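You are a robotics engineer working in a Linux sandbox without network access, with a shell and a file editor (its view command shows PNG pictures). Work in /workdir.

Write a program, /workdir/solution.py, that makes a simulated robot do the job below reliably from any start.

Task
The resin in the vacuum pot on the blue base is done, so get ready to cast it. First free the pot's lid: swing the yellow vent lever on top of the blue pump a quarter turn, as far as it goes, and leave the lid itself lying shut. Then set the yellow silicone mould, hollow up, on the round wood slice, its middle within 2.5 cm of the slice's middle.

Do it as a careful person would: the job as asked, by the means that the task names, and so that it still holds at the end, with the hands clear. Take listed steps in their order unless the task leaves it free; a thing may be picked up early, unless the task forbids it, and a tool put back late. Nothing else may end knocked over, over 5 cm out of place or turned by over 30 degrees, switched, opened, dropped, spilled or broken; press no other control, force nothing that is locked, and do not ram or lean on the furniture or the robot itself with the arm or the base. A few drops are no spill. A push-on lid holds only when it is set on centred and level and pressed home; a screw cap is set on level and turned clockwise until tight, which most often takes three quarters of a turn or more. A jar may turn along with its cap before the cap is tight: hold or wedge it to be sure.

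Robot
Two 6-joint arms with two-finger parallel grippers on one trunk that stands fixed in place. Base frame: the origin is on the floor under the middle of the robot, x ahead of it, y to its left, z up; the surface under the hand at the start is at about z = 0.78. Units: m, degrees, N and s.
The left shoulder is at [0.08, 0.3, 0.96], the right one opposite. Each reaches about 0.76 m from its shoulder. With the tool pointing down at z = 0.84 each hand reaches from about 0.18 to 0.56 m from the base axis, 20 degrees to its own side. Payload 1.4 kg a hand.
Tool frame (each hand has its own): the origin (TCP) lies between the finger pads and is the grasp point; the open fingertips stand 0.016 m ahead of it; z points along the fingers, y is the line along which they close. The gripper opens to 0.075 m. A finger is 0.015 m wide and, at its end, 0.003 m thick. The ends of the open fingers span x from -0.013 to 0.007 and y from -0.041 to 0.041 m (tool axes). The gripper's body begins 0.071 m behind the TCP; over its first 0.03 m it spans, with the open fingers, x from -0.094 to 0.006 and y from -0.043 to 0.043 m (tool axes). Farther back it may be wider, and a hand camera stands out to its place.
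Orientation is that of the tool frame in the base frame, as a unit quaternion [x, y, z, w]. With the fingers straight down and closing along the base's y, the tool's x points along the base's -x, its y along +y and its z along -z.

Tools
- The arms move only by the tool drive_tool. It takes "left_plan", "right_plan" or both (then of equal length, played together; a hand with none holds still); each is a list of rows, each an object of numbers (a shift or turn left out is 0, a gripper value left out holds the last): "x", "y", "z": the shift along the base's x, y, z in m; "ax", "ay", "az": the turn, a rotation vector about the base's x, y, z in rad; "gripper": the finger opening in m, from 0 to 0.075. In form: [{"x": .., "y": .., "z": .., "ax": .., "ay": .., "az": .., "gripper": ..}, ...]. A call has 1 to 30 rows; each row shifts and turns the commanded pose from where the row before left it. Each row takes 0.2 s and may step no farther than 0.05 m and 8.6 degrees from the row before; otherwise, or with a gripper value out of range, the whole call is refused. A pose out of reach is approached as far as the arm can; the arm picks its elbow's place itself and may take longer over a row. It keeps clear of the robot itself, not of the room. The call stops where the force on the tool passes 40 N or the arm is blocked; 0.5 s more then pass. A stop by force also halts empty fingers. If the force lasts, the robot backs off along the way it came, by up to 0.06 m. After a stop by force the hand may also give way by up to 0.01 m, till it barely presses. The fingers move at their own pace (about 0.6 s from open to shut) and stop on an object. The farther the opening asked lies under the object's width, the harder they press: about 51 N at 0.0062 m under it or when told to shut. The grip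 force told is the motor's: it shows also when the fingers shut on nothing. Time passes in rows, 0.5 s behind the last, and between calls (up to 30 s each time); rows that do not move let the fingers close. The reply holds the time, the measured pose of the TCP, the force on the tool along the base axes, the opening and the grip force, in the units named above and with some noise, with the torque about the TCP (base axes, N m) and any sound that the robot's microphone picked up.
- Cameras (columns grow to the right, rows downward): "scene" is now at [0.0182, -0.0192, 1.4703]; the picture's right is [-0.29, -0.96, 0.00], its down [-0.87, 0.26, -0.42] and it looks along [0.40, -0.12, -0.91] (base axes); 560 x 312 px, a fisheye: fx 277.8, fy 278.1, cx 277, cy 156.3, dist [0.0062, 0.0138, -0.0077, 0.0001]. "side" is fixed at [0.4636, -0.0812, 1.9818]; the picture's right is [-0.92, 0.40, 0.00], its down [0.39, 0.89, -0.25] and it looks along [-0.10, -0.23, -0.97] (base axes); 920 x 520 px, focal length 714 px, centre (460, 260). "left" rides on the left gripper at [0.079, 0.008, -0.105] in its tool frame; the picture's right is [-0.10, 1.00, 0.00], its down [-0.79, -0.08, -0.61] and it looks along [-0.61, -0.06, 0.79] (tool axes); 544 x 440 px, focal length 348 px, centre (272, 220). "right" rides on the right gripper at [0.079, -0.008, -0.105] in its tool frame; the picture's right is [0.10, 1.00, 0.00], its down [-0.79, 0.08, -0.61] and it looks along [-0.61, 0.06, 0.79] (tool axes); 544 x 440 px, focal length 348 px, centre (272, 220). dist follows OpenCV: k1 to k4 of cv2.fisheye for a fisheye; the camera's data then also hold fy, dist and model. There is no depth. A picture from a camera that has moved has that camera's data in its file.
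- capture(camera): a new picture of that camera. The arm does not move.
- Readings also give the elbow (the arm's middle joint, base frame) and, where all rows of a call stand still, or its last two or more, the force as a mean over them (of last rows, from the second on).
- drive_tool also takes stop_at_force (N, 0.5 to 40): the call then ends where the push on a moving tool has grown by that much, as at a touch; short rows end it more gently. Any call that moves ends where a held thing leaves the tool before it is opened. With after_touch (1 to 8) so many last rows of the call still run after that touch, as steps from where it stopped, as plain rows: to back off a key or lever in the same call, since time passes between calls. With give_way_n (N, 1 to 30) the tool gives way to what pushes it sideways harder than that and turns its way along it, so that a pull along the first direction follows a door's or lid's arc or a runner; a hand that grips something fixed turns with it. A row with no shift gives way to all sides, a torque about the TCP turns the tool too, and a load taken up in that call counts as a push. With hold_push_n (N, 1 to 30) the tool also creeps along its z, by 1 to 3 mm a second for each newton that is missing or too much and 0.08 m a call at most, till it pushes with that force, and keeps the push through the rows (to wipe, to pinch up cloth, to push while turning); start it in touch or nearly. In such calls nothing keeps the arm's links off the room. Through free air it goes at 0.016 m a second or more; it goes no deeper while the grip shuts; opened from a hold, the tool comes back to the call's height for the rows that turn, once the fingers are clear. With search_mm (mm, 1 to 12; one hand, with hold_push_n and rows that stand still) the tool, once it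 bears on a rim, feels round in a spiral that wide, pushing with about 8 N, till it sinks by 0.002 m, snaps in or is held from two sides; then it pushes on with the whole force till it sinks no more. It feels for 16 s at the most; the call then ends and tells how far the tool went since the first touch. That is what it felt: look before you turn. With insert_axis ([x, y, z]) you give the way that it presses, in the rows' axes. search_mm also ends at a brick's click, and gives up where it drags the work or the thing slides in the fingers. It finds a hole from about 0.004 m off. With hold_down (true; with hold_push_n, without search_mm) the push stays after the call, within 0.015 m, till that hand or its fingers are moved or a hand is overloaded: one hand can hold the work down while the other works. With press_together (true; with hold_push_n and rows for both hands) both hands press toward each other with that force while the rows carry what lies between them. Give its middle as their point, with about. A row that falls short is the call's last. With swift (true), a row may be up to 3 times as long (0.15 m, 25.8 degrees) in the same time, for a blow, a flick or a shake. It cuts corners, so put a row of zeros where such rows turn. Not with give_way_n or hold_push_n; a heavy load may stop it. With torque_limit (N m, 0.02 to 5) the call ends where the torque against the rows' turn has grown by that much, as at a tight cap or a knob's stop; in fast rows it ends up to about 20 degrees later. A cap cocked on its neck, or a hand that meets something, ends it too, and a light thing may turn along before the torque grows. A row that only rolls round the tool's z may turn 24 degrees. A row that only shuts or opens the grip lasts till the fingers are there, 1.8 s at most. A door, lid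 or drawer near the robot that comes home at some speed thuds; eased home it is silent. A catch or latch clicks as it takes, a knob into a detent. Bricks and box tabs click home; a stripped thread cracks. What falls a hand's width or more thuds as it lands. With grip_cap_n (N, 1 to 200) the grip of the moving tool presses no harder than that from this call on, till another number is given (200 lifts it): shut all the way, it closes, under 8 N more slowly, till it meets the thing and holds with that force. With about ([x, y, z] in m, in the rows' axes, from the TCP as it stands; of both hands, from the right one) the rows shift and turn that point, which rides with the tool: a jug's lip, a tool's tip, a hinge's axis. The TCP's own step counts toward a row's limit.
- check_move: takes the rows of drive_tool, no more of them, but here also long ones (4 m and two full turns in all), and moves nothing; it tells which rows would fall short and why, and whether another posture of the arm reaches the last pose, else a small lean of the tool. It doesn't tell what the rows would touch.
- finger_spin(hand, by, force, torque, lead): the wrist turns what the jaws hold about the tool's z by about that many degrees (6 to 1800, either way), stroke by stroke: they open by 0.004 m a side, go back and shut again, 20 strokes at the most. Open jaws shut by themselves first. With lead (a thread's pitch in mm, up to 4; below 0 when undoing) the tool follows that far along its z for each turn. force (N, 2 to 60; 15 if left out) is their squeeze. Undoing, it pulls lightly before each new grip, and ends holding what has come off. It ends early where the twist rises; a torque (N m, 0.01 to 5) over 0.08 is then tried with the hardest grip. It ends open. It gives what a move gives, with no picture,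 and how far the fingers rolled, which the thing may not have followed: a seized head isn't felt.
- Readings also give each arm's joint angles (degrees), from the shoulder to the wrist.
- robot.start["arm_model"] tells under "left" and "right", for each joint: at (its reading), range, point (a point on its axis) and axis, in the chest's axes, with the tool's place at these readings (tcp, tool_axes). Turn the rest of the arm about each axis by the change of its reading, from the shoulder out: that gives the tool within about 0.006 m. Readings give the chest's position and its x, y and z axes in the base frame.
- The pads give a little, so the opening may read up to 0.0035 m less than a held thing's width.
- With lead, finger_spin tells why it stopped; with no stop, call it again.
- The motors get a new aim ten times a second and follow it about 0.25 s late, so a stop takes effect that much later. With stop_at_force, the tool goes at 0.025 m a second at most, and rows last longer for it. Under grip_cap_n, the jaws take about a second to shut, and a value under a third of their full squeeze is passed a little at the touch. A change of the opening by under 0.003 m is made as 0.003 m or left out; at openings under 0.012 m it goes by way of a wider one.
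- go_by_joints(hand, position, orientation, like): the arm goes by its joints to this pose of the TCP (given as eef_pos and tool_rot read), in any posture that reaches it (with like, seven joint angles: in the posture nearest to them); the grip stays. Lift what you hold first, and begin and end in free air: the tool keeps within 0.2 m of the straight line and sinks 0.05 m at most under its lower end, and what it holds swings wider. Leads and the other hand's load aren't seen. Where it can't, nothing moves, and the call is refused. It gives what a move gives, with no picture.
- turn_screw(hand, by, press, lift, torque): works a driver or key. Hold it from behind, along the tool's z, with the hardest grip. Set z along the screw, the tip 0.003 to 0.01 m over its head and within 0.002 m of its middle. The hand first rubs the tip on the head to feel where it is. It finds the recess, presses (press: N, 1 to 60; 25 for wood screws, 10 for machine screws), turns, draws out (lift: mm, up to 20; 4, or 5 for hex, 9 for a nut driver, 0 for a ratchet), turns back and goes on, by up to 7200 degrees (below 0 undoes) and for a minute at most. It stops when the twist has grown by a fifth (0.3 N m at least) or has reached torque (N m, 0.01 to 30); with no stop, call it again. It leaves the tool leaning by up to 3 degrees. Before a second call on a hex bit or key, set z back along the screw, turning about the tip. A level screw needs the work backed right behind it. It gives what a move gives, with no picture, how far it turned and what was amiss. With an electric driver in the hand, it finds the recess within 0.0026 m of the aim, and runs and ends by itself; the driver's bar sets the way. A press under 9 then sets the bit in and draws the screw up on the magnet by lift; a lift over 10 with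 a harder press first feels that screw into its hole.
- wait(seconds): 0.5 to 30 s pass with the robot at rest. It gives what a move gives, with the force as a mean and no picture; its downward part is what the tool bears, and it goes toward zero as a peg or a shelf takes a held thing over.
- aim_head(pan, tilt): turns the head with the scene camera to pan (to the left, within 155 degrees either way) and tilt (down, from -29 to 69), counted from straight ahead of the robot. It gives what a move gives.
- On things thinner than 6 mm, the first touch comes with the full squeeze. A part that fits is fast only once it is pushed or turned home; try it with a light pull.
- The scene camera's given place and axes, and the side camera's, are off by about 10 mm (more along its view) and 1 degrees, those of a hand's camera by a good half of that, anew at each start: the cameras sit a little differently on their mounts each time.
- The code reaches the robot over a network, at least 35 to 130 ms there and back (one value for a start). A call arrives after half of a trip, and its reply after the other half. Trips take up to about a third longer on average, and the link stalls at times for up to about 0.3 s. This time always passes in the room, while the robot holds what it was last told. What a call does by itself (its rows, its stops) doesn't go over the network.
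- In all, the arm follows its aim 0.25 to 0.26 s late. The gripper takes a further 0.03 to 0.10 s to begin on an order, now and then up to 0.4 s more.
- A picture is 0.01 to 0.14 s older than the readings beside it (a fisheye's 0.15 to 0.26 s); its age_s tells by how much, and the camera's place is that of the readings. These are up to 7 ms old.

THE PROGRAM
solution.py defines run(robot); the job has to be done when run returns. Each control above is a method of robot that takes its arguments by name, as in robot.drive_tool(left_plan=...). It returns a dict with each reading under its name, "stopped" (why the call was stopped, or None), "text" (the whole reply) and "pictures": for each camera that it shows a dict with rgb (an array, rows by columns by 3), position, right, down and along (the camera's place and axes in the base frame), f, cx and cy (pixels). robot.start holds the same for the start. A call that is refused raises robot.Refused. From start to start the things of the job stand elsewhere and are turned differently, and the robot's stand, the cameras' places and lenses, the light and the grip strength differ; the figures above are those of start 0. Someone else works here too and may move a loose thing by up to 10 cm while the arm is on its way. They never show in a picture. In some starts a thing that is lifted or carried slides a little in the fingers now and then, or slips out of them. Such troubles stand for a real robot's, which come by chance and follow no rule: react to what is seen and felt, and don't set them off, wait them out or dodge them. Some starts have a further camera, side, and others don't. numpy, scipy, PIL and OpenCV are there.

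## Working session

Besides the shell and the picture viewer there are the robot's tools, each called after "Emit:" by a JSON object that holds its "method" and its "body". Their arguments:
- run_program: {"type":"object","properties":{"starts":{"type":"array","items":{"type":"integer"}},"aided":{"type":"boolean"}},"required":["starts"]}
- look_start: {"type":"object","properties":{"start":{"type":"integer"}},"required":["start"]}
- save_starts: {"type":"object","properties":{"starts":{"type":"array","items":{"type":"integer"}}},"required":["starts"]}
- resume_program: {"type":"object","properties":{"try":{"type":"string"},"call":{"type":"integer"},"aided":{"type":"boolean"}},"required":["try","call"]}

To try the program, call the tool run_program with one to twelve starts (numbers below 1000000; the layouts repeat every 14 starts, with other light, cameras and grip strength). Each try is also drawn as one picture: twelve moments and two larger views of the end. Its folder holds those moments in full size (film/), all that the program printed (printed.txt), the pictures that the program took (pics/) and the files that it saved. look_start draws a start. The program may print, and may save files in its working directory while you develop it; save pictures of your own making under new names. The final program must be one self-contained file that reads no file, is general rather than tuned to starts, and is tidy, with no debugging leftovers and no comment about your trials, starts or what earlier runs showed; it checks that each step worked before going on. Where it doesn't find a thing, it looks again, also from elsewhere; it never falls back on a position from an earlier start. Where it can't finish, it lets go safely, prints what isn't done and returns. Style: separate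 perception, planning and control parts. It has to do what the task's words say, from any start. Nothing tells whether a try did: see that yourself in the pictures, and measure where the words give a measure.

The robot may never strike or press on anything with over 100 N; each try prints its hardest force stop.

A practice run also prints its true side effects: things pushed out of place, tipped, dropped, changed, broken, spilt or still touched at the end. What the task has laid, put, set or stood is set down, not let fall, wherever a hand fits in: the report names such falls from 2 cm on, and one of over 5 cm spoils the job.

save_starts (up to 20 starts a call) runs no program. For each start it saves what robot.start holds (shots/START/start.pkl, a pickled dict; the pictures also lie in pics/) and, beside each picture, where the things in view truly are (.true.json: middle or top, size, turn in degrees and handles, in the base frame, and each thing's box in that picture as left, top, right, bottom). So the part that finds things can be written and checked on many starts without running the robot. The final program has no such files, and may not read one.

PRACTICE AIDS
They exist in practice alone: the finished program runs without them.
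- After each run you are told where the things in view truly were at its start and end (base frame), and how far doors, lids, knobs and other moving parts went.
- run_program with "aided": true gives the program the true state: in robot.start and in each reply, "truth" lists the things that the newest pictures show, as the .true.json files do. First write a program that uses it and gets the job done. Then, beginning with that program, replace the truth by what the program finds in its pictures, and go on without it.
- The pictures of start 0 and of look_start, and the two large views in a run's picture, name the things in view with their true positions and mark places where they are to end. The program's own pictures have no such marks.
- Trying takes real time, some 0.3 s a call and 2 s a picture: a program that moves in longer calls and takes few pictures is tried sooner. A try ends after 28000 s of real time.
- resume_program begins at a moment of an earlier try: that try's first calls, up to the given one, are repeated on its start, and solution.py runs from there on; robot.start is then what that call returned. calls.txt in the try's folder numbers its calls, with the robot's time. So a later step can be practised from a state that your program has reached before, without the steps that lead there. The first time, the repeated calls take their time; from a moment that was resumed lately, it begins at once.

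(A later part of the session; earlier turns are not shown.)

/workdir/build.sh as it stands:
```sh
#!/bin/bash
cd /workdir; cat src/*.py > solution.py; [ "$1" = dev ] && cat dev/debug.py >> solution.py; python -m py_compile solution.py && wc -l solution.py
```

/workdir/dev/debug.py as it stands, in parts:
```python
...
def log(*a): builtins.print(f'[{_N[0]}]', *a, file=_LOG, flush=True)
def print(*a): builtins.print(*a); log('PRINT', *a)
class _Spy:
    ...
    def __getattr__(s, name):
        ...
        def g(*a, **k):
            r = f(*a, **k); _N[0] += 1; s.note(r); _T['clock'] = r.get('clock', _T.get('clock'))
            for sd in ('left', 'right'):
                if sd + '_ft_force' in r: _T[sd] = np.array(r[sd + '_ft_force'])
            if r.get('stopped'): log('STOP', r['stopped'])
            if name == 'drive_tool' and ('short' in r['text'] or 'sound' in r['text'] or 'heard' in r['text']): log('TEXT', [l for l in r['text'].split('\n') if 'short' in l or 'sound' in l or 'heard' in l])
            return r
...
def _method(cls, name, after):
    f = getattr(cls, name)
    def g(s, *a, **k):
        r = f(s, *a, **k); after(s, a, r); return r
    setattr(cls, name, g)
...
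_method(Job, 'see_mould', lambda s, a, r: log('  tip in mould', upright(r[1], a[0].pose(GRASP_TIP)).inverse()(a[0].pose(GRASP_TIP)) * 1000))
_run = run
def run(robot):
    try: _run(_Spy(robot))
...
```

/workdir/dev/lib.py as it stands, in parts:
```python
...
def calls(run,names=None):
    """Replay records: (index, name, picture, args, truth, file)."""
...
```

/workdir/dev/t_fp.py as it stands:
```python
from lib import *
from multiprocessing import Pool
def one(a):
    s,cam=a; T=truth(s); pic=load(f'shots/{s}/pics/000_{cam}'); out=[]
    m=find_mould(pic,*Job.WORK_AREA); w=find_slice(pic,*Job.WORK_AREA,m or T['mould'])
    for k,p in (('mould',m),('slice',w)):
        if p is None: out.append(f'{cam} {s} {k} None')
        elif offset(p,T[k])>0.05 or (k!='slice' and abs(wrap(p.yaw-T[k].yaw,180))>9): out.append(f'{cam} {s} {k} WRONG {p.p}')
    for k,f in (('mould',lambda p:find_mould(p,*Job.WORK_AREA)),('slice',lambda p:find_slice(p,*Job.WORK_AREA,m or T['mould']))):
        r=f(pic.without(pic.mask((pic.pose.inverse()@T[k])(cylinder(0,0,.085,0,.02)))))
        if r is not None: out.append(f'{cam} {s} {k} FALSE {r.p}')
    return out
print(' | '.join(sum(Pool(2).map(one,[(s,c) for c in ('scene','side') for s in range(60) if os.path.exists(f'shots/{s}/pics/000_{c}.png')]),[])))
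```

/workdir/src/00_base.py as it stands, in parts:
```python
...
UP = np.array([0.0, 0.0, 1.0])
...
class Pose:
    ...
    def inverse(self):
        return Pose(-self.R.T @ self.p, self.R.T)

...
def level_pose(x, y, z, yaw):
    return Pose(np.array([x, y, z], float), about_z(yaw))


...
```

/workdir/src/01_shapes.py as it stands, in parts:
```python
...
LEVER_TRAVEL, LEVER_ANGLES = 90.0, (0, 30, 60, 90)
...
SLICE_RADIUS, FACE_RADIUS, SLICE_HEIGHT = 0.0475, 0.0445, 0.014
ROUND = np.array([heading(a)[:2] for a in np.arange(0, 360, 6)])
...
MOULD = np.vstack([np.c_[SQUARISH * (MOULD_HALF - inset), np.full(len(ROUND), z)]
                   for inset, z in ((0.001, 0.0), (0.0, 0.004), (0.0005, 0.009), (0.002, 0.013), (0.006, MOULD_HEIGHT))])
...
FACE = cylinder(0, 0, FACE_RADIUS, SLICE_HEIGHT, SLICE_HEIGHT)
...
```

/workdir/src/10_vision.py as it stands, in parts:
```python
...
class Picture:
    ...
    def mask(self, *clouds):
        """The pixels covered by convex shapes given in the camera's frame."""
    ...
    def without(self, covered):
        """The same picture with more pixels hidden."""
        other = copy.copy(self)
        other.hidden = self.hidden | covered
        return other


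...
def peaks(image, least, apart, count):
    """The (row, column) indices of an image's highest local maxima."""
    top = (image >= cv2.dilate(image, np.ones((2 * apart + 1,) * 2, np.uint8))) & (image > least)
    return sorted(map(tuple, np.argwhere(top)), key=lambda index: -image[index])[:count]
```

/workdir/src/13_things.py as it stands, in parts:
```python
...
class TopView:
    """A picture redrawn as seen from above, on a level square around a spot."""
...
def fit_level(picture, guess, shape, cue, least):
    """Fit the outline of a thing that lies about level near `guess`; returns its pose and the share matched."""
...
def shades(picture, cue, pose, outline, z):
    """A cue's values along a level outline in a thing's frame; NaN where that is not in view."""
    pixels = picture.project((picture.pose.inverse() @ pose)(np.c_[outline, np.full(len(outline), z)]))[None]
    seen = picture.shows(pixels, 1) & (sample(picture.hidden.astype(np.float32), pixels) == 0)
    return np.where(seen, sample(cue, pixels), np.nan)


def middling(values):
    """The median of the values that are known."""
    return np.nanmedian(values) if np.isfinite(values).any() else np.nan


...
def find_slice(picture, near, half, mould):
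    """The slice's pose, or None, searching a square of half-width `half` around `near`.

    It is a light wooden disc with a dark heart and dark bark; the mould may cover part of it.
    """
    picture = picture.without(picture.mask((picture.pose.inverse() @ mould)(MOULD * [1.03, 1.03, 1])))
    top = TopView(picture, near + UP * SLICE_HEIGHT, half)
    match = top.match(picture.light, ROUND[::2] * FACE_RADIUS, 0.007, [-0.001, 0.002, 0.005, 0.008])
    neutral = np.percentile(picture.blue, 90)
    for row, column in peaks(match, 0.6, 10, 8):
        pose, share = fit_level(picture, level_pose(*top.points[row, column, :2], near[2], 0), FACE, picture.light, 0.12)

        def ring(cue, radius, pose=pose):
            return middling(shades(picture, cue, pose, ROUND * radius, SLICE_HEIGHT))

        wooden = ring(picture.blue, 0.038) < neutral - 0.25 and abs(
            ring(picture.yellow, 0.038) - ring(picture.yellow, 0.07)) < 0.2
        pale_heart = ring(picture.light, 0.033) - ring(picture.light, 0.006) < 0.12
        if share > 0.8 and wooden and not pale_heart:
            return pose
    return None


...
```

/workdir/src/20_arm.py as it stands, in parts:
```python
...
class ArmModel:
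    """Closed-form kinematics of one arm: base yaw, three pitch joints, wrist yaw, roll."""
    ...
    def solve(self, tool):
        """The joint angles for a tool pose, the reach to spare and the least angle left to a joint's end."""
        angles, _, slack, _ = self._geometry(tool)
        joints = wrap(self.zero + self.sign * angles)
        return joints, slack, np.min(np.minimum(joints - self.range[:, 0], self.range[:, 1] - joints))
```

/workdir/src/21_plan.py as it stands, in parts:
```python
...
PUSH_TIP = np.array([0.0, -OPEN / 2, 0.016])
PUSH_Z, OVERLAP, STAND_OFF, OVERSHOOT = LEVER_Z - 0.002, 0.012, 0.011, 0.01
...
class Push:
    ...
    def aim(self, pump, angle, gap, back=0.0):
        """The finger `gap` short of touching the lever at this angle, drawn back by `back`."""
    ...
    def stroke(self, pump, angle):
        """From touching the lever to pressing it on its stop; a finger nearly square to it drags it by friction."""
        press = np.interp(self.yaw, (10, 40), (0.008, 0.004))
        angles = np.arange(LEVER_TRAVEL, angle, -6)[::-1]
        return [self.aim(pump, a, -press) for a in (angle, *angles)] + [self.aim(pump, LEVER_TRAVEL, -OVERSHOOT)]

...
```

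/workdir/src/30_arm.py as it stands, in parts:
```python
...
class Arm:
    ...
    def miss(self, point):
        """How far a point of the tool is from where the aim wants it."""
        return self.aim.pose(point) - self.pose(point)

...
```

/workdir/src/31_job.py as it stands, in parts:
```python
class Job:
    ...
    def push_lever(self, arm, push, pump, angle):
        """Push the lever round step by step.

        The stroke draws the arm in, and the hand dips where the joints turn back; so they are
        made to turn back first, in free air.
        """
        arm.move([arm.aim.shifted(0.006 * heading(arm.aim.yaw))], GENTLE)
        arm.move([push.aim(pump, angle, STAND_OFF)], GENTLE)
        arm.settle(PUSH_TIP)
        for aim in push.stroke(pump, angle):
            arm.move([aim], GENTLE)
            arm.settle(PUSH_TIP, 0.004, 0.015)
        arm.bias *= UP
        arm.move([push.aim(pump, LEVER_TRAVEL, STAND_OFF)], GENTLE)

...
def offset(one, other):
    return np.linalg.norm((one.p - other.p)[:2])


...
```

View /workdir/dev/m0.png

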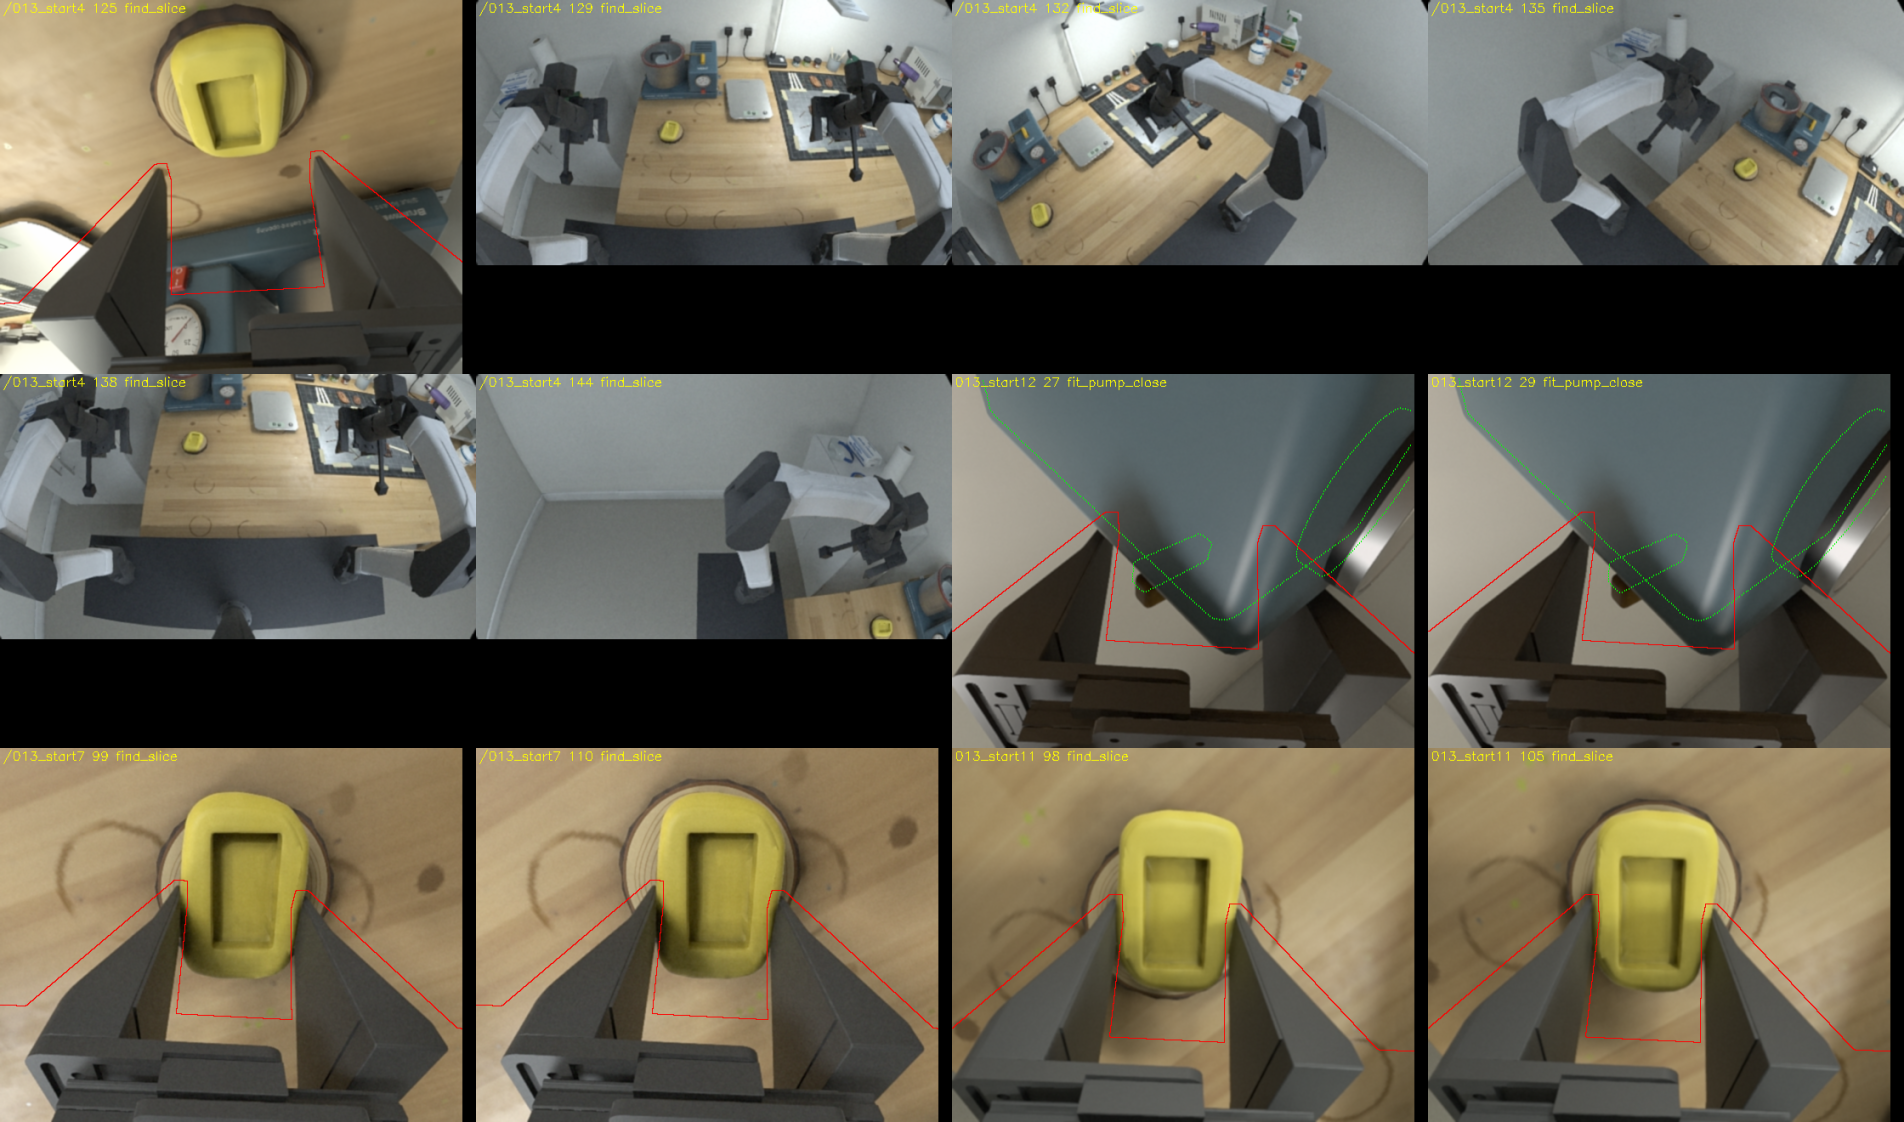

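```bash
cd /workdir/dev; cat > t_s.py <<'E'
from lib import *
def diag(picture,near,half,mould):
    picture = picture.without(picture.mask((picture.pose.inverse() @ mould)(MOULD * [1.03, 1.03, 1])))
    top = TopView(picture, near + UP * SLICE_HEIGHT, half)
    match = top.match(picture.light, ROUND[::2] * FACE_RADIUS, 0.007, [-0.001, 0.002, 0.005, 0.008])
    neutral = np.percentile(picture.blue, 90); out=[]
    for row, column in peaks(match, 0.3, 10, 2):
        pose, share = fit_level(picture, level_pose(*top.points[row, column, :2], near[2], 0), FACE, picture.light, 0.12)
        ring=lambda cue,r: middling(shades(picture, cue, pose, ROUND * r, SLICE_HEIGHT))
        out.append(f'off{offset(pose,mould)*1000:.0f} m{match[row,column]:.2f} s{share:.2f} b{ring(picture.blue,.038)-neutral:.2f} y{ring(picture.yellow,.038)-ring(picture.yellow,.07):.2f} h{ring(picture.light,.033)-ring(picture.light,.006):.2f}')
    return ' | '.join(out)
for run in sys.argv[1:]:
  for n,name,p,args,T,f in calls(os.path.basename(run),['find_slice']):
    if 'scene' in f or 'side' in f: continue
    print(run[-7:],n,'ok ' if find_slice(p,*args) else 'BAD',diag(p,*args))
E
python t_s.py ../runs/013_* | cut -c1-130
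```

```text
start11 98 BAD off100 m0.47 s0.30 b-0.48 ynan hnan | off86 m0.43 s0.02 b-0.38 y-0.05 h-0.02
start11 101 ok  off55 m0.88 s1.00 b-0.43 y-0.02 h0.41 | off55 m0.88 s1.00 b-0.43 y-0.01 h0.41
start11 105 BAD off4 m0.57 s1.00 b-0.41 y-0.01 hnan | off93 m0.54 s0.27 b-0.48 y-0.01 h-0.05
start11 112 ok  off7 m0.81 s1.00 b-0.42 y0.01 hnan | off94 m0.43 s0.19 b-0.47 y-0.02 h-0.04
start12 145 ok  off22 m0.87 s1.00 b-0.43 y0.01 hnan | off99 m0.47 s0.29 b-0.52 y0.01 hnan
start12 150 ok  off2 m0.87 s1.00 b-0.42 y-0.01 hnan | off93 m0.50 s0.32 b-0.51 y0.00 hnan
start12 157 ok  off6 m0.76 s1.00 b-0.43 y0.01 hnan | off89 m0.46 s0.26 b-0.51 y0.01 hnan
start13 98 ok  off9 m0.85 s1.00 b-0.40 y-0.01 hnan | off97 m0.53 s0.26 b-0.49 y0.00 hnan
start13 101 ok  off3 m0.87 s1.00 b-0.40 y-0.01 hnan | off97 m0.52 s0.30 b-0.49 y-0.01 h-0.11
start13 108 ok  off7 m0.69 s1.00 b-0.44 y0.01 hnan | off92 m0.54 s0.24 b-0.51 y0.00 hnan
start15 128 ok  off16 m0.61 s1.00 b-0.32 y0.07 hnan | off83 m0.56 s0.24 b-0.32 y0.06 hnan
start15 131 ok  off3 m0.86 s1.00 b-0.39 y0.04 hnan | off68 m0.61 s0.26 b-0.30 y0.06 hnan
start15 138 ok  off4 m0.76 s1.00 b-0.35 y0.06 hnan | off90 m0.49 s0.26 b-0.43 y0.01 hnan
_start2 90 ok  off10 m0.87 s1.00 b-0.41 y-0.00 hnan | off90 m0.44 s0.22 b-0.51 y0.00 h-0.04
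_start2 93 ok  off3 m0.81 s1.00 b-0.44 y-0.02 hnan | off93 m0.49 s0.15 b-0.51 y0.03 h0.06
_start2 100 ok  off4 m0.75 s1.00 b-0.47 y0.02 hnan | off160 m0.54 s0.29 b0.00 y-0.02 h-0.03
_start3 82 BAD off126 m0.62 s0.42 b-0.11 y-0.16 h0.02 | off80 m0.39 s0.20 b-0.12 y-0.13 h-0.04
_start3 86 ok  off51 m0.92 s1.00 b-0.40 y-0.02 h0.38 | off122 m0.41 s0.35 b-0.50 y0.00 h-0.09
_start3 89 BAD off136 m0.54 s0.52 b-0.09 y-0.15 h0.02 | off136 m0.54 s0.52 b-0.09 y-0.16 h0.03
_start3 96 ok  off2 m0.81 s0.99 b-0.44 y-0.01 hnan | off135 m0.74 s0.32 b-0.11 y-0.09 hnan
_start4 118 ok  off4 m0.85 s1.00 b-0.46 y0.03 hnan | off86 m0.68 s0.67 b-0.46 y0.34 h-0.28
_start4 125 BAD off5 m0.59 s1.00 b-0.49 y0.01 hnan | off128 m0.50 s0.39 b-0.54 y0.03 h-0.09
_start5 75 ok  off6 m0.81 s1.00 b-0.28 y0.04 hnan | off97 m0.49 s0.41 b-0.37 y0.03 hnan
_start5 79 ok  off6 m0.65 s1.00 b-0.29 y0.00 hnan | off91 m0.51 s0.32 b-0.41 y0.04 hnan
_start5 86 ok  off3 m0.77 s1.00 b-0.32 y0.03 hnan | off89 m0.47 s0.22 b-0.44 y0.04 hnan
_start6 78 ok  off27 m0.88 s1.00 b-0.40 y-0.00 hnan | off116 m0.44 s0.39 b-0.44 y-0.00 hnan
_start6 82 ok  off3 m0.85 s1.00 b-0.40 y-0.00 hnan | off95 m0.47 s0.28 b-0.44 y-0.00 hnan
_start6 90 ok  off1 m0.77 s1.00 b-0.45 y0.02 hnan | off92 m0.45 s0.27 b-0.46 y-0.01 hnan
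_start7 99 BAD off90 m0.42 s0.35 b-0.52 y-0.01 h-0.06 | off6 m0.39 s1.00 b-0.48 y0.05 hnan
_start7 103 ok  off60 m0.91 s1.00 b-0.43 y0.03 h0.30 | off60 m0.91 s1.00 b-0.43 y0.03 h0.30
_start7 107 ok  off6 m0.79 s1.00 b-0.37 y0.01 hnan | off95 m0.46 s0.39 b-0.53 y0.02 hnan
_start7 110 BAD off3 m0.54 s1.00 b-0.36 y0.00 hnan | off91 m0.45 s0.31 b-0.52 y0.01 hnan
_start7 118 ok  off5 m0.74 s1.00 b-0.42 y0.03 hnan | off90 m0.48 s0.25 b-0.53 y0.02 h-0.09
_start8 73 ok  off38 m0.78 s1.00 b-0.40 y-0.02 h0.53 | off84 m0.61 s0.44 b-0.54 y0.15 h0.01
_start8 78 ok  off3 m0.87 s1.00 b-0.51 y0.07 hnan | off124 m0.67 s0.94 b-0.46 y0.08 h-0.36
_start8 85 ok  off8 m0.67 s1.00 b-0.50 y0.00 hnan | off160 m0.58 s0.64 b-0.50 y0.07 h-0.15
_start9 75 ok  off4 m0.83 s1.00 b-0.44 y0.01 hnan | off94 m0.51 s0.54 b-0.50 y0.00 hnan
_start9 81 ok  off6 m0.77 s1.00 b-0.45 y0.02 hnan | off93 m0.51 s0.54 b-0.50 y0.00 hnan
```

```bash
cd /workdir; for s in 4 15; do echo == $s; grep -E "settled|plan_push|tip in pump" runs/013_start$s/log.txt | sed 's/  */ /g' | head -25 | cut -c1-110; done; echo == 12;  grep -E "settled|plan_push|tip in pump|fit_pump" runs/013_start12/log.txt | sed 's/  */ /g' | head -19 | cut -c1-110
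```

```text
== 4
[3] plan_push Push(side='right', yaw=36, pitch=0)
[6] tip in pump [-113. -113.3 254. ] angle -4.9
[6] plan_push Push(side='right', yaw=50, pitch=0)
[7] settled miss [ 1.8 -0.2 -2. ] bias [0. 0. 0.] F [-5.6 -0.4 3.1] lever 0.0
[9] tip in pump [-14.5 -82.1 182.7] angle 1.1
[12] settled miss [ 0.9 -0.8 2.3] bias [ 0. 2.6 -3.8] F [-6.8 -2.1 0.3] lever 0.0
[14] tip in pump [ 4.7 -62.3 173.8] angle 0.9
[16] settled miss [0.2 0.5 1. ] bias [ 0. 2.6 -8.8] F [7.7 1.6 0.1] lever 0.0
[18] tip in pump [ 20.3 -41.6 169.4] angle 0.6
[22] settled miss [-1.2 -1.3 1.4] bias [ 0. 2.6 15.2] F [ 6.3 2.4 -3. ] lever 0.0
[27] settled miss [-0.4 3.9 17.9] bias [ 0. 17.6 30. ] F [-12.6 -8.6 -2.4] lever -0.0
[32] settled miss [-1.9 3.6 17.2] bias [-8.2 30. 30. ] F [ 1.3 -4.5 -3.5] lever -0.0
[34] settled miss [-0.7 4.7 17.3] bias [-12.6 30. 30. ] F [ 9.3 -0.7 -3. ] lever 6.2
[35] settled miss [ 0. 5.3 17.1] bias [-12.6 30. 30. ] F [15.1 1.7 -4.2] lever 12.1
[36] settled miss [-1. 6.1 17.7] bias [-12.6 30. 30. ] F [ 9.5 -1. -3.3] lever 16.6
[37] settled miss [-0.7 6.7 17.6] bias [-12.6 30. 30. ] F [ 8.6 -1.4 -3.6] lever 22.3
[38] settled miss [-1.2 7.7 17.7] bias [-12.6 30. 30. ] F [ 8.7 -0.6 -2.9] lever 26.8
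[39] settled miss [-1.9 8.7 17.3] bias [-12.6 30. 30. ] F [12.1 -0.3 -4. ] lever 30.3
[41] settled miss [ 0.8 8.5 17.7] bias [-16.3 30. 30. ] F [ 9.1 -0.7 -3.7] lever 37.2
[42] settled miss [-0.1 10. 18. ] bias [-16.3 30. 30. ] F [ 6.9 -3.1 -4. ] lever 38.8
[43] settled miss [-1.3 11.8 17.7] bias [-16.3 30. 30. ] F [ 9.4 -2. -4.3] lever 40.0
[44] settled miss [-2.4 14.4 17.9] bias [-16.3 30. 30. ] F [ 8.4 -1.2 -3.5] lever 40.7
[46] settled miss [-0.2 15.1 17.8] bias [-19.7 30. 30. ] F [ 9. -1.5 -5.1] lever 44.8
[47] settled miss [-0.9 17.4 18.1] bias [-19.7 30. 30. ] F [ 7.5 -2.7 -3.6] lever 45.6
[48] settled miss [-1.3 20.2 17.9] bias [-19.7 30. 30. ] F [ 8.5 -2.7 -5.2] lever 45.8
== 15
[3] plan_push Push(side='left', yaw=8, pitch=10)
[7] tip in pump [-77.3 9.4 253.8] angle 1.1
[7] plan_push Push(side='left', yaw=8, pitch=10)
[8] settled miss [ 1.2 0.7 -4.5] bias [0. 0. 0.] F [-0.9 -1.1 0.1] lever 0.0
[10] tip in pump [-21.1 -55.4 176.3] angle 0.9
[12] settled miss [-0.1 0.7 -0.9] bias [ 0. 2.2 -4.5] F [-5.1 -3.2 1. ] lever 0.0
[14] tip in pump [-10.1 -56.5 179.2] angle 1.2
[15] settled miss [ 1.1 0.6 -1.7] bias [ 0. 2.2 -4.5] F [-2.7 -1.9 1.1] lever 0.0
[17] tip in pump [ 18.2 -48.7 174. ] angle 0.3
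[19] settled miss [ 1.4 -1.9 0.6] bias [ 0. 2.2 -4.5] F [-8. -1.9 0.5] lever 0.0
[23] settled miss [-6.6 4.6 17.9] bias [-15. 17.2 10.5] F [ 0.8 -2.4 -4. ] lever 15.0
[28] settled miss [-4.9 3.7 18.1] bias [-30. 30. 25.5] F [ 7.9 -2.6 -7. ] lever 20.2
[30] settled miss [-4.9 -0.5 17.7] bias [-30. 30. 30.] F [ 9. -0.6 -6.2] lever 20.1
[32] settled miss [-4.4 -0.1 17.7] bias [-30. 25.9 30. ] F [14.4 3.7 -6.1] lever 26.1
[33] settled miss [-3. 0.2 17.9] bias [-30. 25.9 30. ] F [12.8 1.8 -5.3] lever 33.1
[34] settled miss [-2.5 -0.1 17.5] bias [-30. 25.9 30. ] F [15.5 4. -6.7] lever 38.8
[35] settled miss [-1. 0.2 17.6] bias [-30. 25.9 30. ] F [12. 1. -5.5] lever 46.1
[36] settled miss [ 0.2 -0.1 17.3] bias [-30. 25.9 30. ] F [15.6 3.7 -5.6] lever 52.8
[41] settled miss [ 4.4 1.2 17. ] bias [-15. 25.9 30. ] F [-7.8 -5.1 -4.7] lever 63.8
[42] settled miss [ 1.7 -1.9 16.7] bias [-15. 25.9 30. ] F [ 6.1 -2.7 -4.3] lever 63.8
[45] settled miss [ 2.3 -2. 16.4] bias [-15. 17.7 30. ] F [ 9. 1.7 -5.4] lever 70.6
[49] settled miss [ 4.8 -2.2 15.7] bias [ 0. 17.7 30. ] F [-13.8 -5.1 -5.5] lever 79.6
[52] settled miss [-0.2 -1.2 15.5] bias [ 0. 8.3 30. ] F [-0.7 1.6 -4.5] lever 80.4
[55] settled miss [ 0.3 -2. -16.2] bias [ 0. 0.6 15. ] F [4.6 2.3 1.1] lever 86.5
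[58] settled miss [ -2.2 -2.7 -15.1] bias [0. 0.6 0. ] F [4.2 1.2 3.6] lever 87.1
== 12
[3] plan_push Push(side='right', yaw=40, pitch=0)
[6] fit_pump_close [754.8 71.2 768.4] yaw -1.5 up [ 0.5 -0.3] ; -9.561
[6] tip in pump [-120.5 -153. 250.3] angle -9.6
[6] plan_push Push(side='right', yaw=42, pitch=0)
[7] settled miss [ 2.8 -0. -0.6] bias [0. 0. 0.] F [-7.4 -3. 1.8] lever 0.0
[9] fit_pump_close [756.9 73.3 771.7] yaw -0.6 up [ 1.5 -0.5] ; 0.213
[9] tip in pump [-16.7 -75.7 175. ] angle 0.2
[11] settled miss [-0.3 -0. -0.4] bias [ 0. 2.9 -7.2] F [-2.2 -0.8 0.8] lever 0.0
[13] fit_pump_close [757.2 83.9 776.5] yaw -1.6 up [ 2.3 -2. ] ; 0.746
[13] tip in pump [ 2.1 -64.9 174.5] angle 0.7
[14] settled miss [-0.7 -1.1 -0.7] bias [ 0. 2.9 -7.2] F [-13.8 -5.7 1.4] lever 0.0
[16] fit_pump_close [758.8 88.3 779.3] yaw -2.1 up [ 2.8 -2.9] ; 0.995
[16] tip in pump [ 1.3 -59.1 176.1] angle 1.0
[25] settled miss [ 3.4 -0.2 -9.9] bias [30. 27.5 -8.4] F [-3.7 -2.6 6.6] lever 0.0
[27] fit_pump_close None
[29] fit_pump_close None
[35] plan_push Push(side='right', yaw=40, pitch=0)
[38] fit_pump_close [754.5 70.5 769.4] yaw -1.3 up [ 0.5 -0.3] ; -6.705
[38] tip in pump [-107.7 -140.7 228.7] angle -6.7
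```

```bash
cd /workdir; python - <<'E'
def sub(path, old, new):
    s=open(path).read(); assert s.count(old)==1,(path,old,s.count(old)); open(path,'w').write(s.replace(old,new))
sub('src/13_things.py','for row, column in peaks(match, 0.6, 10, 8):','for row, column in peaks(match, 0.35, 10, 8):')
sub('src/13_things.py','if share > 0.8 and wooden','if share > 0.85 and wooden')
sub('src/21_plan.py','''        return [self.aim(pump, a, -press) for a in (angle, *angles)] + [self.aim(pump, LEVER_TRAVEL, -OVERSHOOT)]''',
'''        return ([self.aim(pump, angle, gap) for gap in np.arange(STAND_OFF, -press, -0.003)]
                + [self.aim(pump, a, -press) for a in (angle, *angles)] + [self.aim(pump, LEVER_TRAVEL, -OVERSHOOT)])''')
s=open('src/31_job.py').read()
a=s.index('        """Push the lever round step by step.'); b=s.index('        for aim in push.stroke')
s=s[:a]+'''        """Push the lever round in short steps, since the hand dips where the stretched arm turns back."""
'''+s[b:]
open('src/31_job.py','w').write(s)
sub('dev/debug.py','''                if sd + '_ft_force' in r: _T[sd] = np.array(r[sd + '_ft_force'])
''','''                if sd + '_ft_force' in r: _T[sd] = np.array(r[sd + '_ft_force']); _T[sd + 'q'] = np.array(r[sd + '_joint angles'])
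''')
sub('dev/debug.py','_run = run\n','''def _joints(s, a, r):
    q = _T[s.side + 'q'][ArmModel.MOVING]; c, slack, _ = s.model.solve(s.command)
    log('    J', s.side, 'q', q, 'e', q - c, f'slack {slack * 1000:.0f}', 'miss', s.miss(PUSH_TIP) * 1000, 'bias', s.bias * 1000, 'lev', _T.get('vent valve', {}).get('now'))
_method(Arm, 'move', _joints)
_run = run
''')
E
./build.sh dev; cd dev; python t_fp.py; python t_s.py ../runs/013_* | grep BAD | cut -c1-130
```

```text
1224 solution.py
scene 11 mould None | scene 20 mould WRONG [0.259 0.124 0.78 ]
start11 98 BAD off100 m0.47 s0.30 b-0.48 ynan hnan | off86 m0.43 s0.02 b-0.38 y-0.05 h-0.02
```

Emit:
{"method": "run_program", "body": {"starts": [4,15], "aided": true}}

```text
start 4: the program ran to its end; ended at 118 s after 103 calls; force stops 0; side effects: none; picture: runs/014_start4/film.png
truly, at the start (base frame, m): vent valve middle [0.75, 0.005, 0.959], turned to 0.0 degrees (shut 0.0, open 90.0); yellow silicone mould middle [0.333, 0.123, 0.788], turned 78.0 degrees; large wood slice face top [0.527, 0.14, 0.794], turned -140.0 degrees; big rusty nail middle [0.506, -0.432, 0.786], turned -97.0 degrees; rusty nail middle [0.553, -0.38, 0.785], turned -73.0 degrees; rusty nail middle [0.508, -0.465, 0.785], turned 34.0 degrees; big rusty nail middle [0.484, -0.479, 0.786], turned 124.0 degrees; rough wood slice middle [0.527, 0.14, 0.787], turned -90.0 degrees; kitchen scale tare button middle [0.608, -0.218, 0.799], slid to -0.0 (shut 0.0, open 0.002); rusty nail middle [0.532, -0.484, 0.785], turned -117.0 degrees; compass needle middle [0.544, -0.485, 0.792], turned to 0.0 degrees (shut 0.0, open 360.0); rusty nail middle [0.618, -0.383, 0.785], turned -45.0 degrees; compass middle [0.546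, -0.484, 0.79], turned -73.0 degrees; dry piece of bark middle [0.631, -0.438, 0.786], turned -90.0 degrees; kitchen scale middle [0.692, -0.16, 0.789], turned -88.0 degrees; resin-coated bark middle [0.536, -0.632, 0.787], turned -90.0 degrees
truly, at the end (base frame, m): vent valve middle [0.733, 0.022, 0.959], turned to 90.0 degrees (shut 0.0, open 90.0); yellow silicone mould middle [0.523, 0.141, 0.802], turned 79.0 degrees; large wood slice face top [0.527, 0.14, 0.794], turned -140.0 degrees; big rusty nail middle [0.506, -0.432, 0.786], turned -97.0 degrees; rusty nail middle [0.553, -0.38, 0.785], turned -73.0 degrees; big rusty nail middle [0.484, -0.479, 0.786], turned 124.0 degrees; rusty nail middle [0.508, -0.465, 0.785], turned 34.0 degrees; rough wood slice middle [0.527, 0.14, 0.787], turned -90.0 degrees; kitchen scale tare button middle [0.608, -0.218, 0.799], slid to -0.0 (shut 0.0, open 0.002); rusty nail middle [0.532, -0.484, 0.785], turned -117.0 degrees; compass needle middle [0.544, -0.485, 0.792], turned to 0.0 degrees (shut 0.0, open 360.0); compass middle [0.546, -0.484, 0.79], turned -73.0 degrees; rusty nail middle [0.618, -0.383, 0.785], turned -45.0 degrees; dry piece of bark middle [0.631, -0.438, 0.786], turned -90.0 degrees; kitchen scale middle [0.692, -0.16, 0.789], turned -88.0 degrees
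truly, parts that move: vent valve turns from 0 (shut) to 90 (open) degrees: 0 at the start, 0 to 90 on the way, 90 at the end; kitchen scale tare button slides from 0 (shut) to 2 (open) mm: -0 at the start, -0 to -0 on the way, -0 at the end; compass needle turns from 0 (shut) to 360 (open) degrees: 0 at the start, 0 to 0 on the way, 0 at the end; vacuum pump switch turns from -14 (shut) to 14 (open) degrees: -14 at the start, -14 to -14 on the way, -14 at the end; degasser lid turns from 0 (shut) to 100 (open) degrees: -0 at the start, -0 to -0 on the way, -0 at the end; work lamp arm turns from 0 (shut) to -75 (open) degrees: 0 at the start, 0 to 0 on the way, 0 at the end; work lamp switch turns from -14 (shut) to 14 (open) degrees: 14 at the start, 14 to 14 on the way, 14 at the end; vacuum gauge needle turns from 0 (shut) to 275 (open) degrees: -0 at the start, -0 to -0 on the way, -0 at the end
Done: the pot is vented and the mould lies on the slice.

start 15: the program ran to its end; ended at 130 s after 111 calls; force stops 0; side effects: none; picture: runs/014_start15/film.png
truly, at the start (base frame, m): vent valve middle [0.545, 0.7, 0.959], turned to 0.0 degrees (shut 0.0, open 90.0); yellow silicone mould middle [0.381, 0.172, 0.788], turned -136.0 degrees; large wood slice face top [0.294, 0.327, 0.794], turned 138.0 degrees; plastic cup middle [0.368, 0.75, 0.871], turned 0.0 degrees; degasser lid middle [0.368, 0.754, 0.954], turned to -0.0 degrees (shut 0.0, open 100.0); sponge middle [-0.06, 0.63, 0.816]; vacuum pump switch middle [0.528, 0.635, 0.838], turned to -14.0 degrees (shut -14.0, open 14.0); rough wood slice middle [0.294, 0.327, 0.787], turned -172.0 degrees
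truly, at the end (base frame, m): vent valve middle [0.528, 0.683, 0.959], turned to 90.0 degrees (shut 0.0, open 90.0); yellow silicone mould middle [0.292, 0.332, 0.802], turned -136.0 degrees; large wood slice face top [0.294, 0.327, 0.794], turned 138.0 degrees; degasser lid middle [0.368, 0.754, 0.954], turned to -0.0 degrees (shut 0.0, open 100.0); sponge middle [-0.06, 0.63, 0.816]; plastic cup middle [0.368, 0.75, 0.871], turned 0.0 degrees; rough wood slice middle [0.294, 0.327, 0.787], turned -172.0 degrees; vacuum pump switch middle [0.528, 0.635, 0.838], turned to -14.0 degrees (shut -14.0, open 14.0)
truly, parts that move: vent valve turns from 0 (shut) to 90 (open) degrees: 0 at the start, 0 to 90 on the way, 90 at the end; degasser lid turns from 0 (shut) to 100 (open) degrees: -0 at the start, -0 to -0 on the way, -0 at the end; vacuum pump switch turns from -14 (shut) to 14 (open) degrees: -14 at the start, -14 to -14 on the way, -14 at the end; kitchen scale tare button slides from 0 (shut) to 2 (open) mm: -0 at the start, -0 to -0 on the way, -0 at the end; work lamp switch turns from -14 (shut) to 14 (open) degrees: 14 at the start, 14 to 14 on the way, 14 at the end; vacuum gauge needle turns from 0 (shut) to 275 (open) degrees: -0 at the start, -0 to -0 on the way, -0 at the end
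Done: the pot is vented and the mould lies on the slice.
```

```bash
cd /workdir; python dev/rs.py runs/014_*; for s in 4 15; do echo == $s; grep -E " J " runs/014_start$s/log.txt | sed 's/  */ /g; s/J \(left\|right\)//; s/\[ /[/g' | sed -n 3,30p | cut -c1-150; done
```

```text
014_start15 F18 dz-22..4 dxy17 P p0 p0 p1 p0 p89 m s PICK 310 85 m m m G0.0547 m s m s G0.0746 m s
014_start4 F17 dz-4..7 dxy4 P p-7 p0 p0 p0 p0 p90 m s PICK 345 75 m m m G0.0545 m s G0.0751 m s
== 4
[10]  q [15. 67.6 51.7 -30.1 55.8 -0.2] e [-0.2 -0. -1. 0.2 -0.7 -0.2] slack 30 miss [-1.6 0.8 -7.5] bias [0. 0. 0.] lev 0.0
[11]  q [15. 68.2 51.8 -30.4 55.8 -0.2] e [-0.2 -0.2 -1.2 1. -0.7 -0.2] slack 30 miss [-1.5 0.6 -0.2] bias [0. 0. -7.5] lev 0.0
[14]  q [15.9 68.9 50.3 -29.8 57.8 -0.1] e [-0.2 0.1 -1.3 0.6 -0.7 -0.1] slack 28 miss [-1.8 0.6 0.4] bias [0. 0. -7.5] lev 0.0
[17]  q [17.2 81.5 27.2 -17.5 59.2 -0.1] e [-0.3 2. -3.6 2.8 -0.7 -0.1] slack 6 miss [-0.7 0.3 14.1] bias [0. 0. -7.5] lev 0.0
[18]  q [17.2 80.6 27.7 -17.4 59.1 -0.1] e [-0.3 2. -2.2 1.1 -0.8 -0.1] slack 5 miss [-0.5 0.1 6.5] bias [0. 0. 4.5] lev 0.0
[19]  q [17.2 81.1 26.3 -16. 59.1 -0.1] e [-0.3 2.9 -2.9 1.4 -0.8 -0.1] slack 5 miss [-0.6 0.1 7.7] bias [0. 0. 11.] lev 0.0
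[20]  q [17.2 80.5 25. -14.6 59.1 -0.1] e [-0.3 2.6 -3.1 1.4 -0.8 -0.1] slack 4 miss [-1.3 0.3 -5.1] bias [0. 0. 18.8] lev 0.0
[21]  q [17.2 80.6 25.2 -14.7 59.1 -0.1] e [-0.3 2.5 -3.7 2.3 -0.8 -0.1] slack 4 miss [-0.7 0.1 -3. ] bias [0. 0. 13.6] lev 0.0
[22]  q [17.2 81.1 23.8 -14.6 59.2 -0.1] e [-0.3 2.8 -5.4 2.9 -0.7 -0.1] slack 5 miss [-1.8 -0.2 -8.2] bias [0. 0. 10.6] lev 0.0
[23]  q [17.3 78.6 30.2 -19.1 59.2 -0.1] e [-0.2 1.1 -2.4 1. -0.8 -0.1] slack 7 miss [0.5 0.3 -4.7] bias [-1.8 0. 2.4] lev 0.0
[24]  q [17.3 78.9 29.6 -19.2 59.2 -0.1] e [-0.2 1. -3.3 1.6 -0.8 -0.1] slack 7 miss [-0.2 -0.5 -6.4] bias [-1.8 0. -2.3] lev 0.0
[25]  q [17.3 79.4 29.7 -19.6 59.2 -0.1] e [-0.2 1. -3.6 2.1 -0.8 -0.1] slack 7 miss [-0.2 -0.2 -1. ] bias [-1.8 0. -8.7] lev 0.0
[28]  q [17. 80.4 28. -18.7 58. -0.1] e [-0.1 1.7 -3.9 1.9 -0.3 -0.1] slack 6 miss [-0.4 -1.4 6. ] bias [-1.8 0. -8.7] lev 0.0
[29]  q [17. 80.3 28.4 -18.4 58. -0.1] e [-0.1 2.1 -3.1 1.3 -0.3 -0.1] slack 6 miss [0.2 -0.6 9.1] bias [-1.8 0. -2.7] lev 0.0
[30]  q [17.1 80.3 28.1 -17.5 58. -0.1] e [0. 2.7 -2.5 0.8 -0.3 -0.1] slack 6 miss [0.9 -1.1 11.1] bias [-1.8 0. 6.3] lev 0.0
[31]  q [17.2 78.8 30.5 -18.4 58.1 -0.1] e [-0.1 2.3 -2.4 1. -0.5 -0.1] slack 7 miss [0.7 -0.6 7. ] bias [-1.8 0. 6.3] lev 0.0
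[32]  q [17.2 78.9 29.8 -17.4 58.1 -0.1] e [-0.1 2.8 -2.3 0.8 -0.5 -0.1] slack 7 miss [0.8 -0.7 6.8] bias [-1.8 0. 13.3] lev 0.0
[33]  q [17.2 78.6 28.7 -16.1 58.1 -0.1] e [-0.1 2.8 -2.5 0.9 -0.5 -0.1] slack 6 miss [0.7 -0.8 -1.7] bias [-1.8 0. 20. ] lev 0.0
[34]  q [17.4 77. 30.9 -17.2 58.2 -0.1] e [-0.2 2.3 -2.4 0.9 -0.6 -0.1] slack 8 miss [0.4 -0.3 -7.9] bias [-1.8 0. 20. ] lev 0.0
[35]  q [17.4 76.7 32. -18.4 58.2 -0.1] e [-0.2 1.5 -2.3 1.1 -0.6 -0.1] slack 8 miss [0.7 -0.1 -7.6] bias [-1.8 0. 12.1] lev 0.0
[36]  q [17.4 76.9 31.6 -18.7 58.2 -0.1] e [-0.2 1.2 -3.3 1.9 -0.6 -0.1] slack 9 miss [0.1 -0.7 -9.5] bias [-1.8 0. 5. ] lev 0.0
[37]  q [17.6 75.8 34.8 -20.7 58.3 -0.1] e [-0.2 1. -1.9 0.8 -0.8 -0.1] slack 10 miss [0.5 0.3 -4.5] bias [-1.8 0. 5. ] lev 0.0
[38]  q [17.6 76. 34.7 -20.6 58.3 -0.1] e [-0.2 0.9 -2.4 1.6 -0.8 -0.1] slack 11 miss [0.4 0.3 -3.5] bias [-1.8 0. 0.5] lev 0.0
[39]  q [17.7 75.4 36.2 -21.8 58.5 -0.1] e [-0.4 1.1 -2.5 1.2 -0.8 -0.1] slack 12 miss [-0.5 0.8 -3.3] bias [-1.8 0. 0.5] lev 0.0
[40]  q [17.8 75. 37.6 -23. 58.9 -0.1] e [-0.5 1.4 -2.6 0.8 -0.7 -0.1] slack 14 miss [-2. 2.9 -1. ] bias [-1.8 0. 0.5] lev 0.4
[41]  q [17.9 73.6 42. -25.1 59.2 -0.1] e [-0.5 1.9 -2. 0.6 -0.5 -0.1] slack 18 miss [-1.9 4. 9.7] bias [-1.8 0. 0.5] lev 4.1
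[42]  q [18.1 73.6 41.3 -23.8 59.9 -0.1] e [-0.7 2.2 -1. -0.1 -0.1 -0.1] slack 16 miss [-2.4 3.1 9.5] bias [-1.8 4. 10.2] lev 4.1
[43]  q [18.3 73.9 40.2 -22.3 60.3 -0.1] e [-0.8 2.4 -0.7 0.1 -0. -0.1] slack 14 miss [-3. 2.5 10.1] bias [-1.8 7.1 15.5] lev 4.1
== 15
[11]  q [-21.8 61.6 43.6 24.8 164.5 38.8] e [0.2 -0.1 0.1 0.5 0.3 0.4] slack 17 miss [0.2 2.1 0.5] bias [0. 0. 0.] lev 0.0
[14]  q [-24.4 62.4 43. 19.8 162.7 34.2] e [0.2 -0.8 0.3 0.4 0.2 0.1] slack 16 miss [-0. 2.2 -7. ] bias [0. 0. 0.] lev 0.0
[15]  q [-24.5 62.8 43.2 18.7 162.7 34.1] e [0.3 -0.9 -0.4 1. 0.3 0.4] slack 17 miss [-0.7 0.7 -3.5] bias [0. 2.2 -7. ] lev 0.0
[16]  q [-24.6 62.8 43.7 17.9 162.7 34.1] e [0.2 -1. -0.5 0.9 0.3 0.4] slack 18 miss [-0.7 0.1 -1.5] bias [0. 2.2 -10.6] lev 0.0
[19]  q [-24.6 63.1 43.3 18.3 162.7 34.1] e [0.2 -1. 0.6 -0. 0.3 0.3] slack 16 miss [-0.2 0.2 3.4] bias [0. 2.2 -10.6] lev 0.0
[20]  q [-24.6 62.7 45.1 17.4 162.6 34. ] e [0.3 -0.1 -0.1 0.5 0.2 0.3] slack 19 miss [-1.1 0.2 9. ] bias [0. 2.2 -10.6] lev 0.0
[21]  q [-24.6 62.9 44.1 18.9 162.6 34. ] e [0.3 0.3 0.5 0.1 0.2 0.3] slack 17 miss [-0.2 0.5 8.7] bias [0. 2.2 -1.6] lev 0.0
[22]  q [-24.6 63. 42.9 19.9 162.6 33.9] e [0.3 0.5 0.5 -0.1 0.2 0.2] slack 16 miss [-0.8 -0.2 3.9] bias [0. 2.2 4.4] lev 0.0
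[23]  q [-24.7 62. 44.5 19.3 162.6 33.9] e [0.3 0.8 -0.5 0.6 0.3 0.4] slack 19 miss [-1.2 -0.3 2.3] bias [0. 2.2 4.4] lev 0.0
[24]  q [-24.9 60.7 47.1 17.8 162.4 33.5] e [0.2 0.7 -0.2 0.4 0.2 0.1] slack 22 miss [-0.7 -0.7 3.6] bias [0. 2.2 4.4] lev 0.0
[25]  q [-24.9 59.8 48.9 16.9 162.3 33.5] e [0.2 1. -0.6 0.7 0.1 0.3] slack 25 miss [-1.6 -0.3 3.3] bias [0. 2.2 4.4] lev 0.2
[26]  q [-25. 58.8 50.9 15.3 161.6 33.5] e [0.2 1.1 -0.7 0.2 -0.5 0.4] slack 28 miss [-4.6 -0.1 3.8] bias [0. 2.2 4.4] lev 0.8
[27]  q [-25. 57.3 53.5 13.8 160.4 33.3] e [0.4 1.2 -0.4 -0.2 -1.5 0.6] slack 31 miss [-4.7 2.1 3.6] bias [-4.6 2.2 8.2] lev 4.0
[28]  q [-25. 55.9 55.6 13.1 159. 32.8] e [0.6 1.5 -0.5 -0.1 -2.7 0.5] slack 35 miss [-4.6 5. 3.9] bias [-9.6 2.2 13.2] lev 8.3
[29]  q [-25.2 55.2 56.6 12.5 157.9 31.7] e [1.1 2. -0.7 0.5 -3.3 0.6] slack 37 miss [-4. 5. 4.] bias [-14.6 7.2 18.2] lev 8.5
[30]  q [-25.3 55.3 56.6 12.3 157.7 31. ] e [1.5 1.6 0.2 0.6 -3. 0.7] slack 35 miss [-4.1 4.2 4.2] bias [-15. 12.2 19.4] lev 8.1
[31]  q [-25.7 55.3 56.2 12.2 156.9 30.3] e [1.5 1.1 0.6 0.8 -3.5 0.6] slack 34 miss [-4.1 1.9 4.1] bias [-15. 16.5 19.4] lev 5.0
[32]  q [-25.8 55. 56.9 11.3 156.7 30.2] e [1.5 1.8 -0.5 0.9 -3.6 0.7] slack 37 miss [-6.8 -0.1 3.3] bias [-15. 16.5 19.4] lev 3.6
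[33]  q [-26.1 53.4 60.1 8.6 154.9 30. ] e [1.6 2.2 -0.4 -0.3 -5.1 1. ] slack 42 miss [-7. 0.7 3.2] bias [-21.8 16.5 22.7] lev 4.5
[34]  q [-26.1 51.9 62.5 7.6 153.3 29.7] e [1.9 2.7 -0.7 -0.2 -6.4 1.2] slack 47 miss [-6.8 4.1 3.6] bias [-28.7 16.5 27.7] lev 9.3
[35]  q [-26.2 51.8 62.6 7.5 152.9 28.8] e [2.3 2.6 -0.1 -0.1 -6.4 0.9] slack 46 miss [-6.6 3.8 4. ] bias [-30. 20.6 30. ] lev 9.4
[36]  q [-26.3 51.8 62.5 7.3 152.7 28.3] e [2.6 2. 0.7 0. -6.2 1.1] slack 45 miss [-6.4 3.1 4.3] bias [-30. 25.6 30. ] lev 8.8
[37]  q [-26.8 51.9 62.2 7.3 151.6 27.5] e [2.5 1.5 1.3 0.2 -7. 0.8] slack 43 miss [-6.5 -0.3 4.3] bias [-30. 30. 30.] lev 4.6
[38]  q [-26.8 51.8 62.3 7.2 151.5 27.5] e [2.6 1.7 0.9 0.4 -7.1 0.8] slack 44 miss [-7.5 -0.7 3.6] bias [-30. 30. 30.] lev 4.1
[39]  q [-26.8 51.8 62.2 7.3 151.5 27.6] e [2.2 2.1 0.2 0.1 -7.4 0.4] slack 45 miss [-7.1 -4.7 4. ] bias [-30. 30. 30.] lev 4.1
[40]  q [-26.8 51.8 62.4 7.4 151.6 28.1] e [1.7 2.7 -0.5 -0. -7.7 0.3] slack 47 miss [-7.3 -4.3 3.9] bias [-30. 25.3 30. ] lev 4.1
[41]  q [-26.4 51. 63.6 7.2 151.6 28.9] e [1.6 2.4 -0.1 -0.5 -8.1 0.4] slack 48 miss [-7.2 0.3 3.7] bias [-30. 20.3 30. ] lev 10.2
[42]  q [-26.1 50.5 64.3 7.4 151.9 29.2] e [1.5 2.4 -0.1 -0.7 -8.2 0.1] slack 50 miss [-7.1 -0.2 4. ] bias [-30. 20.3 30. ] lev 15.6
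```

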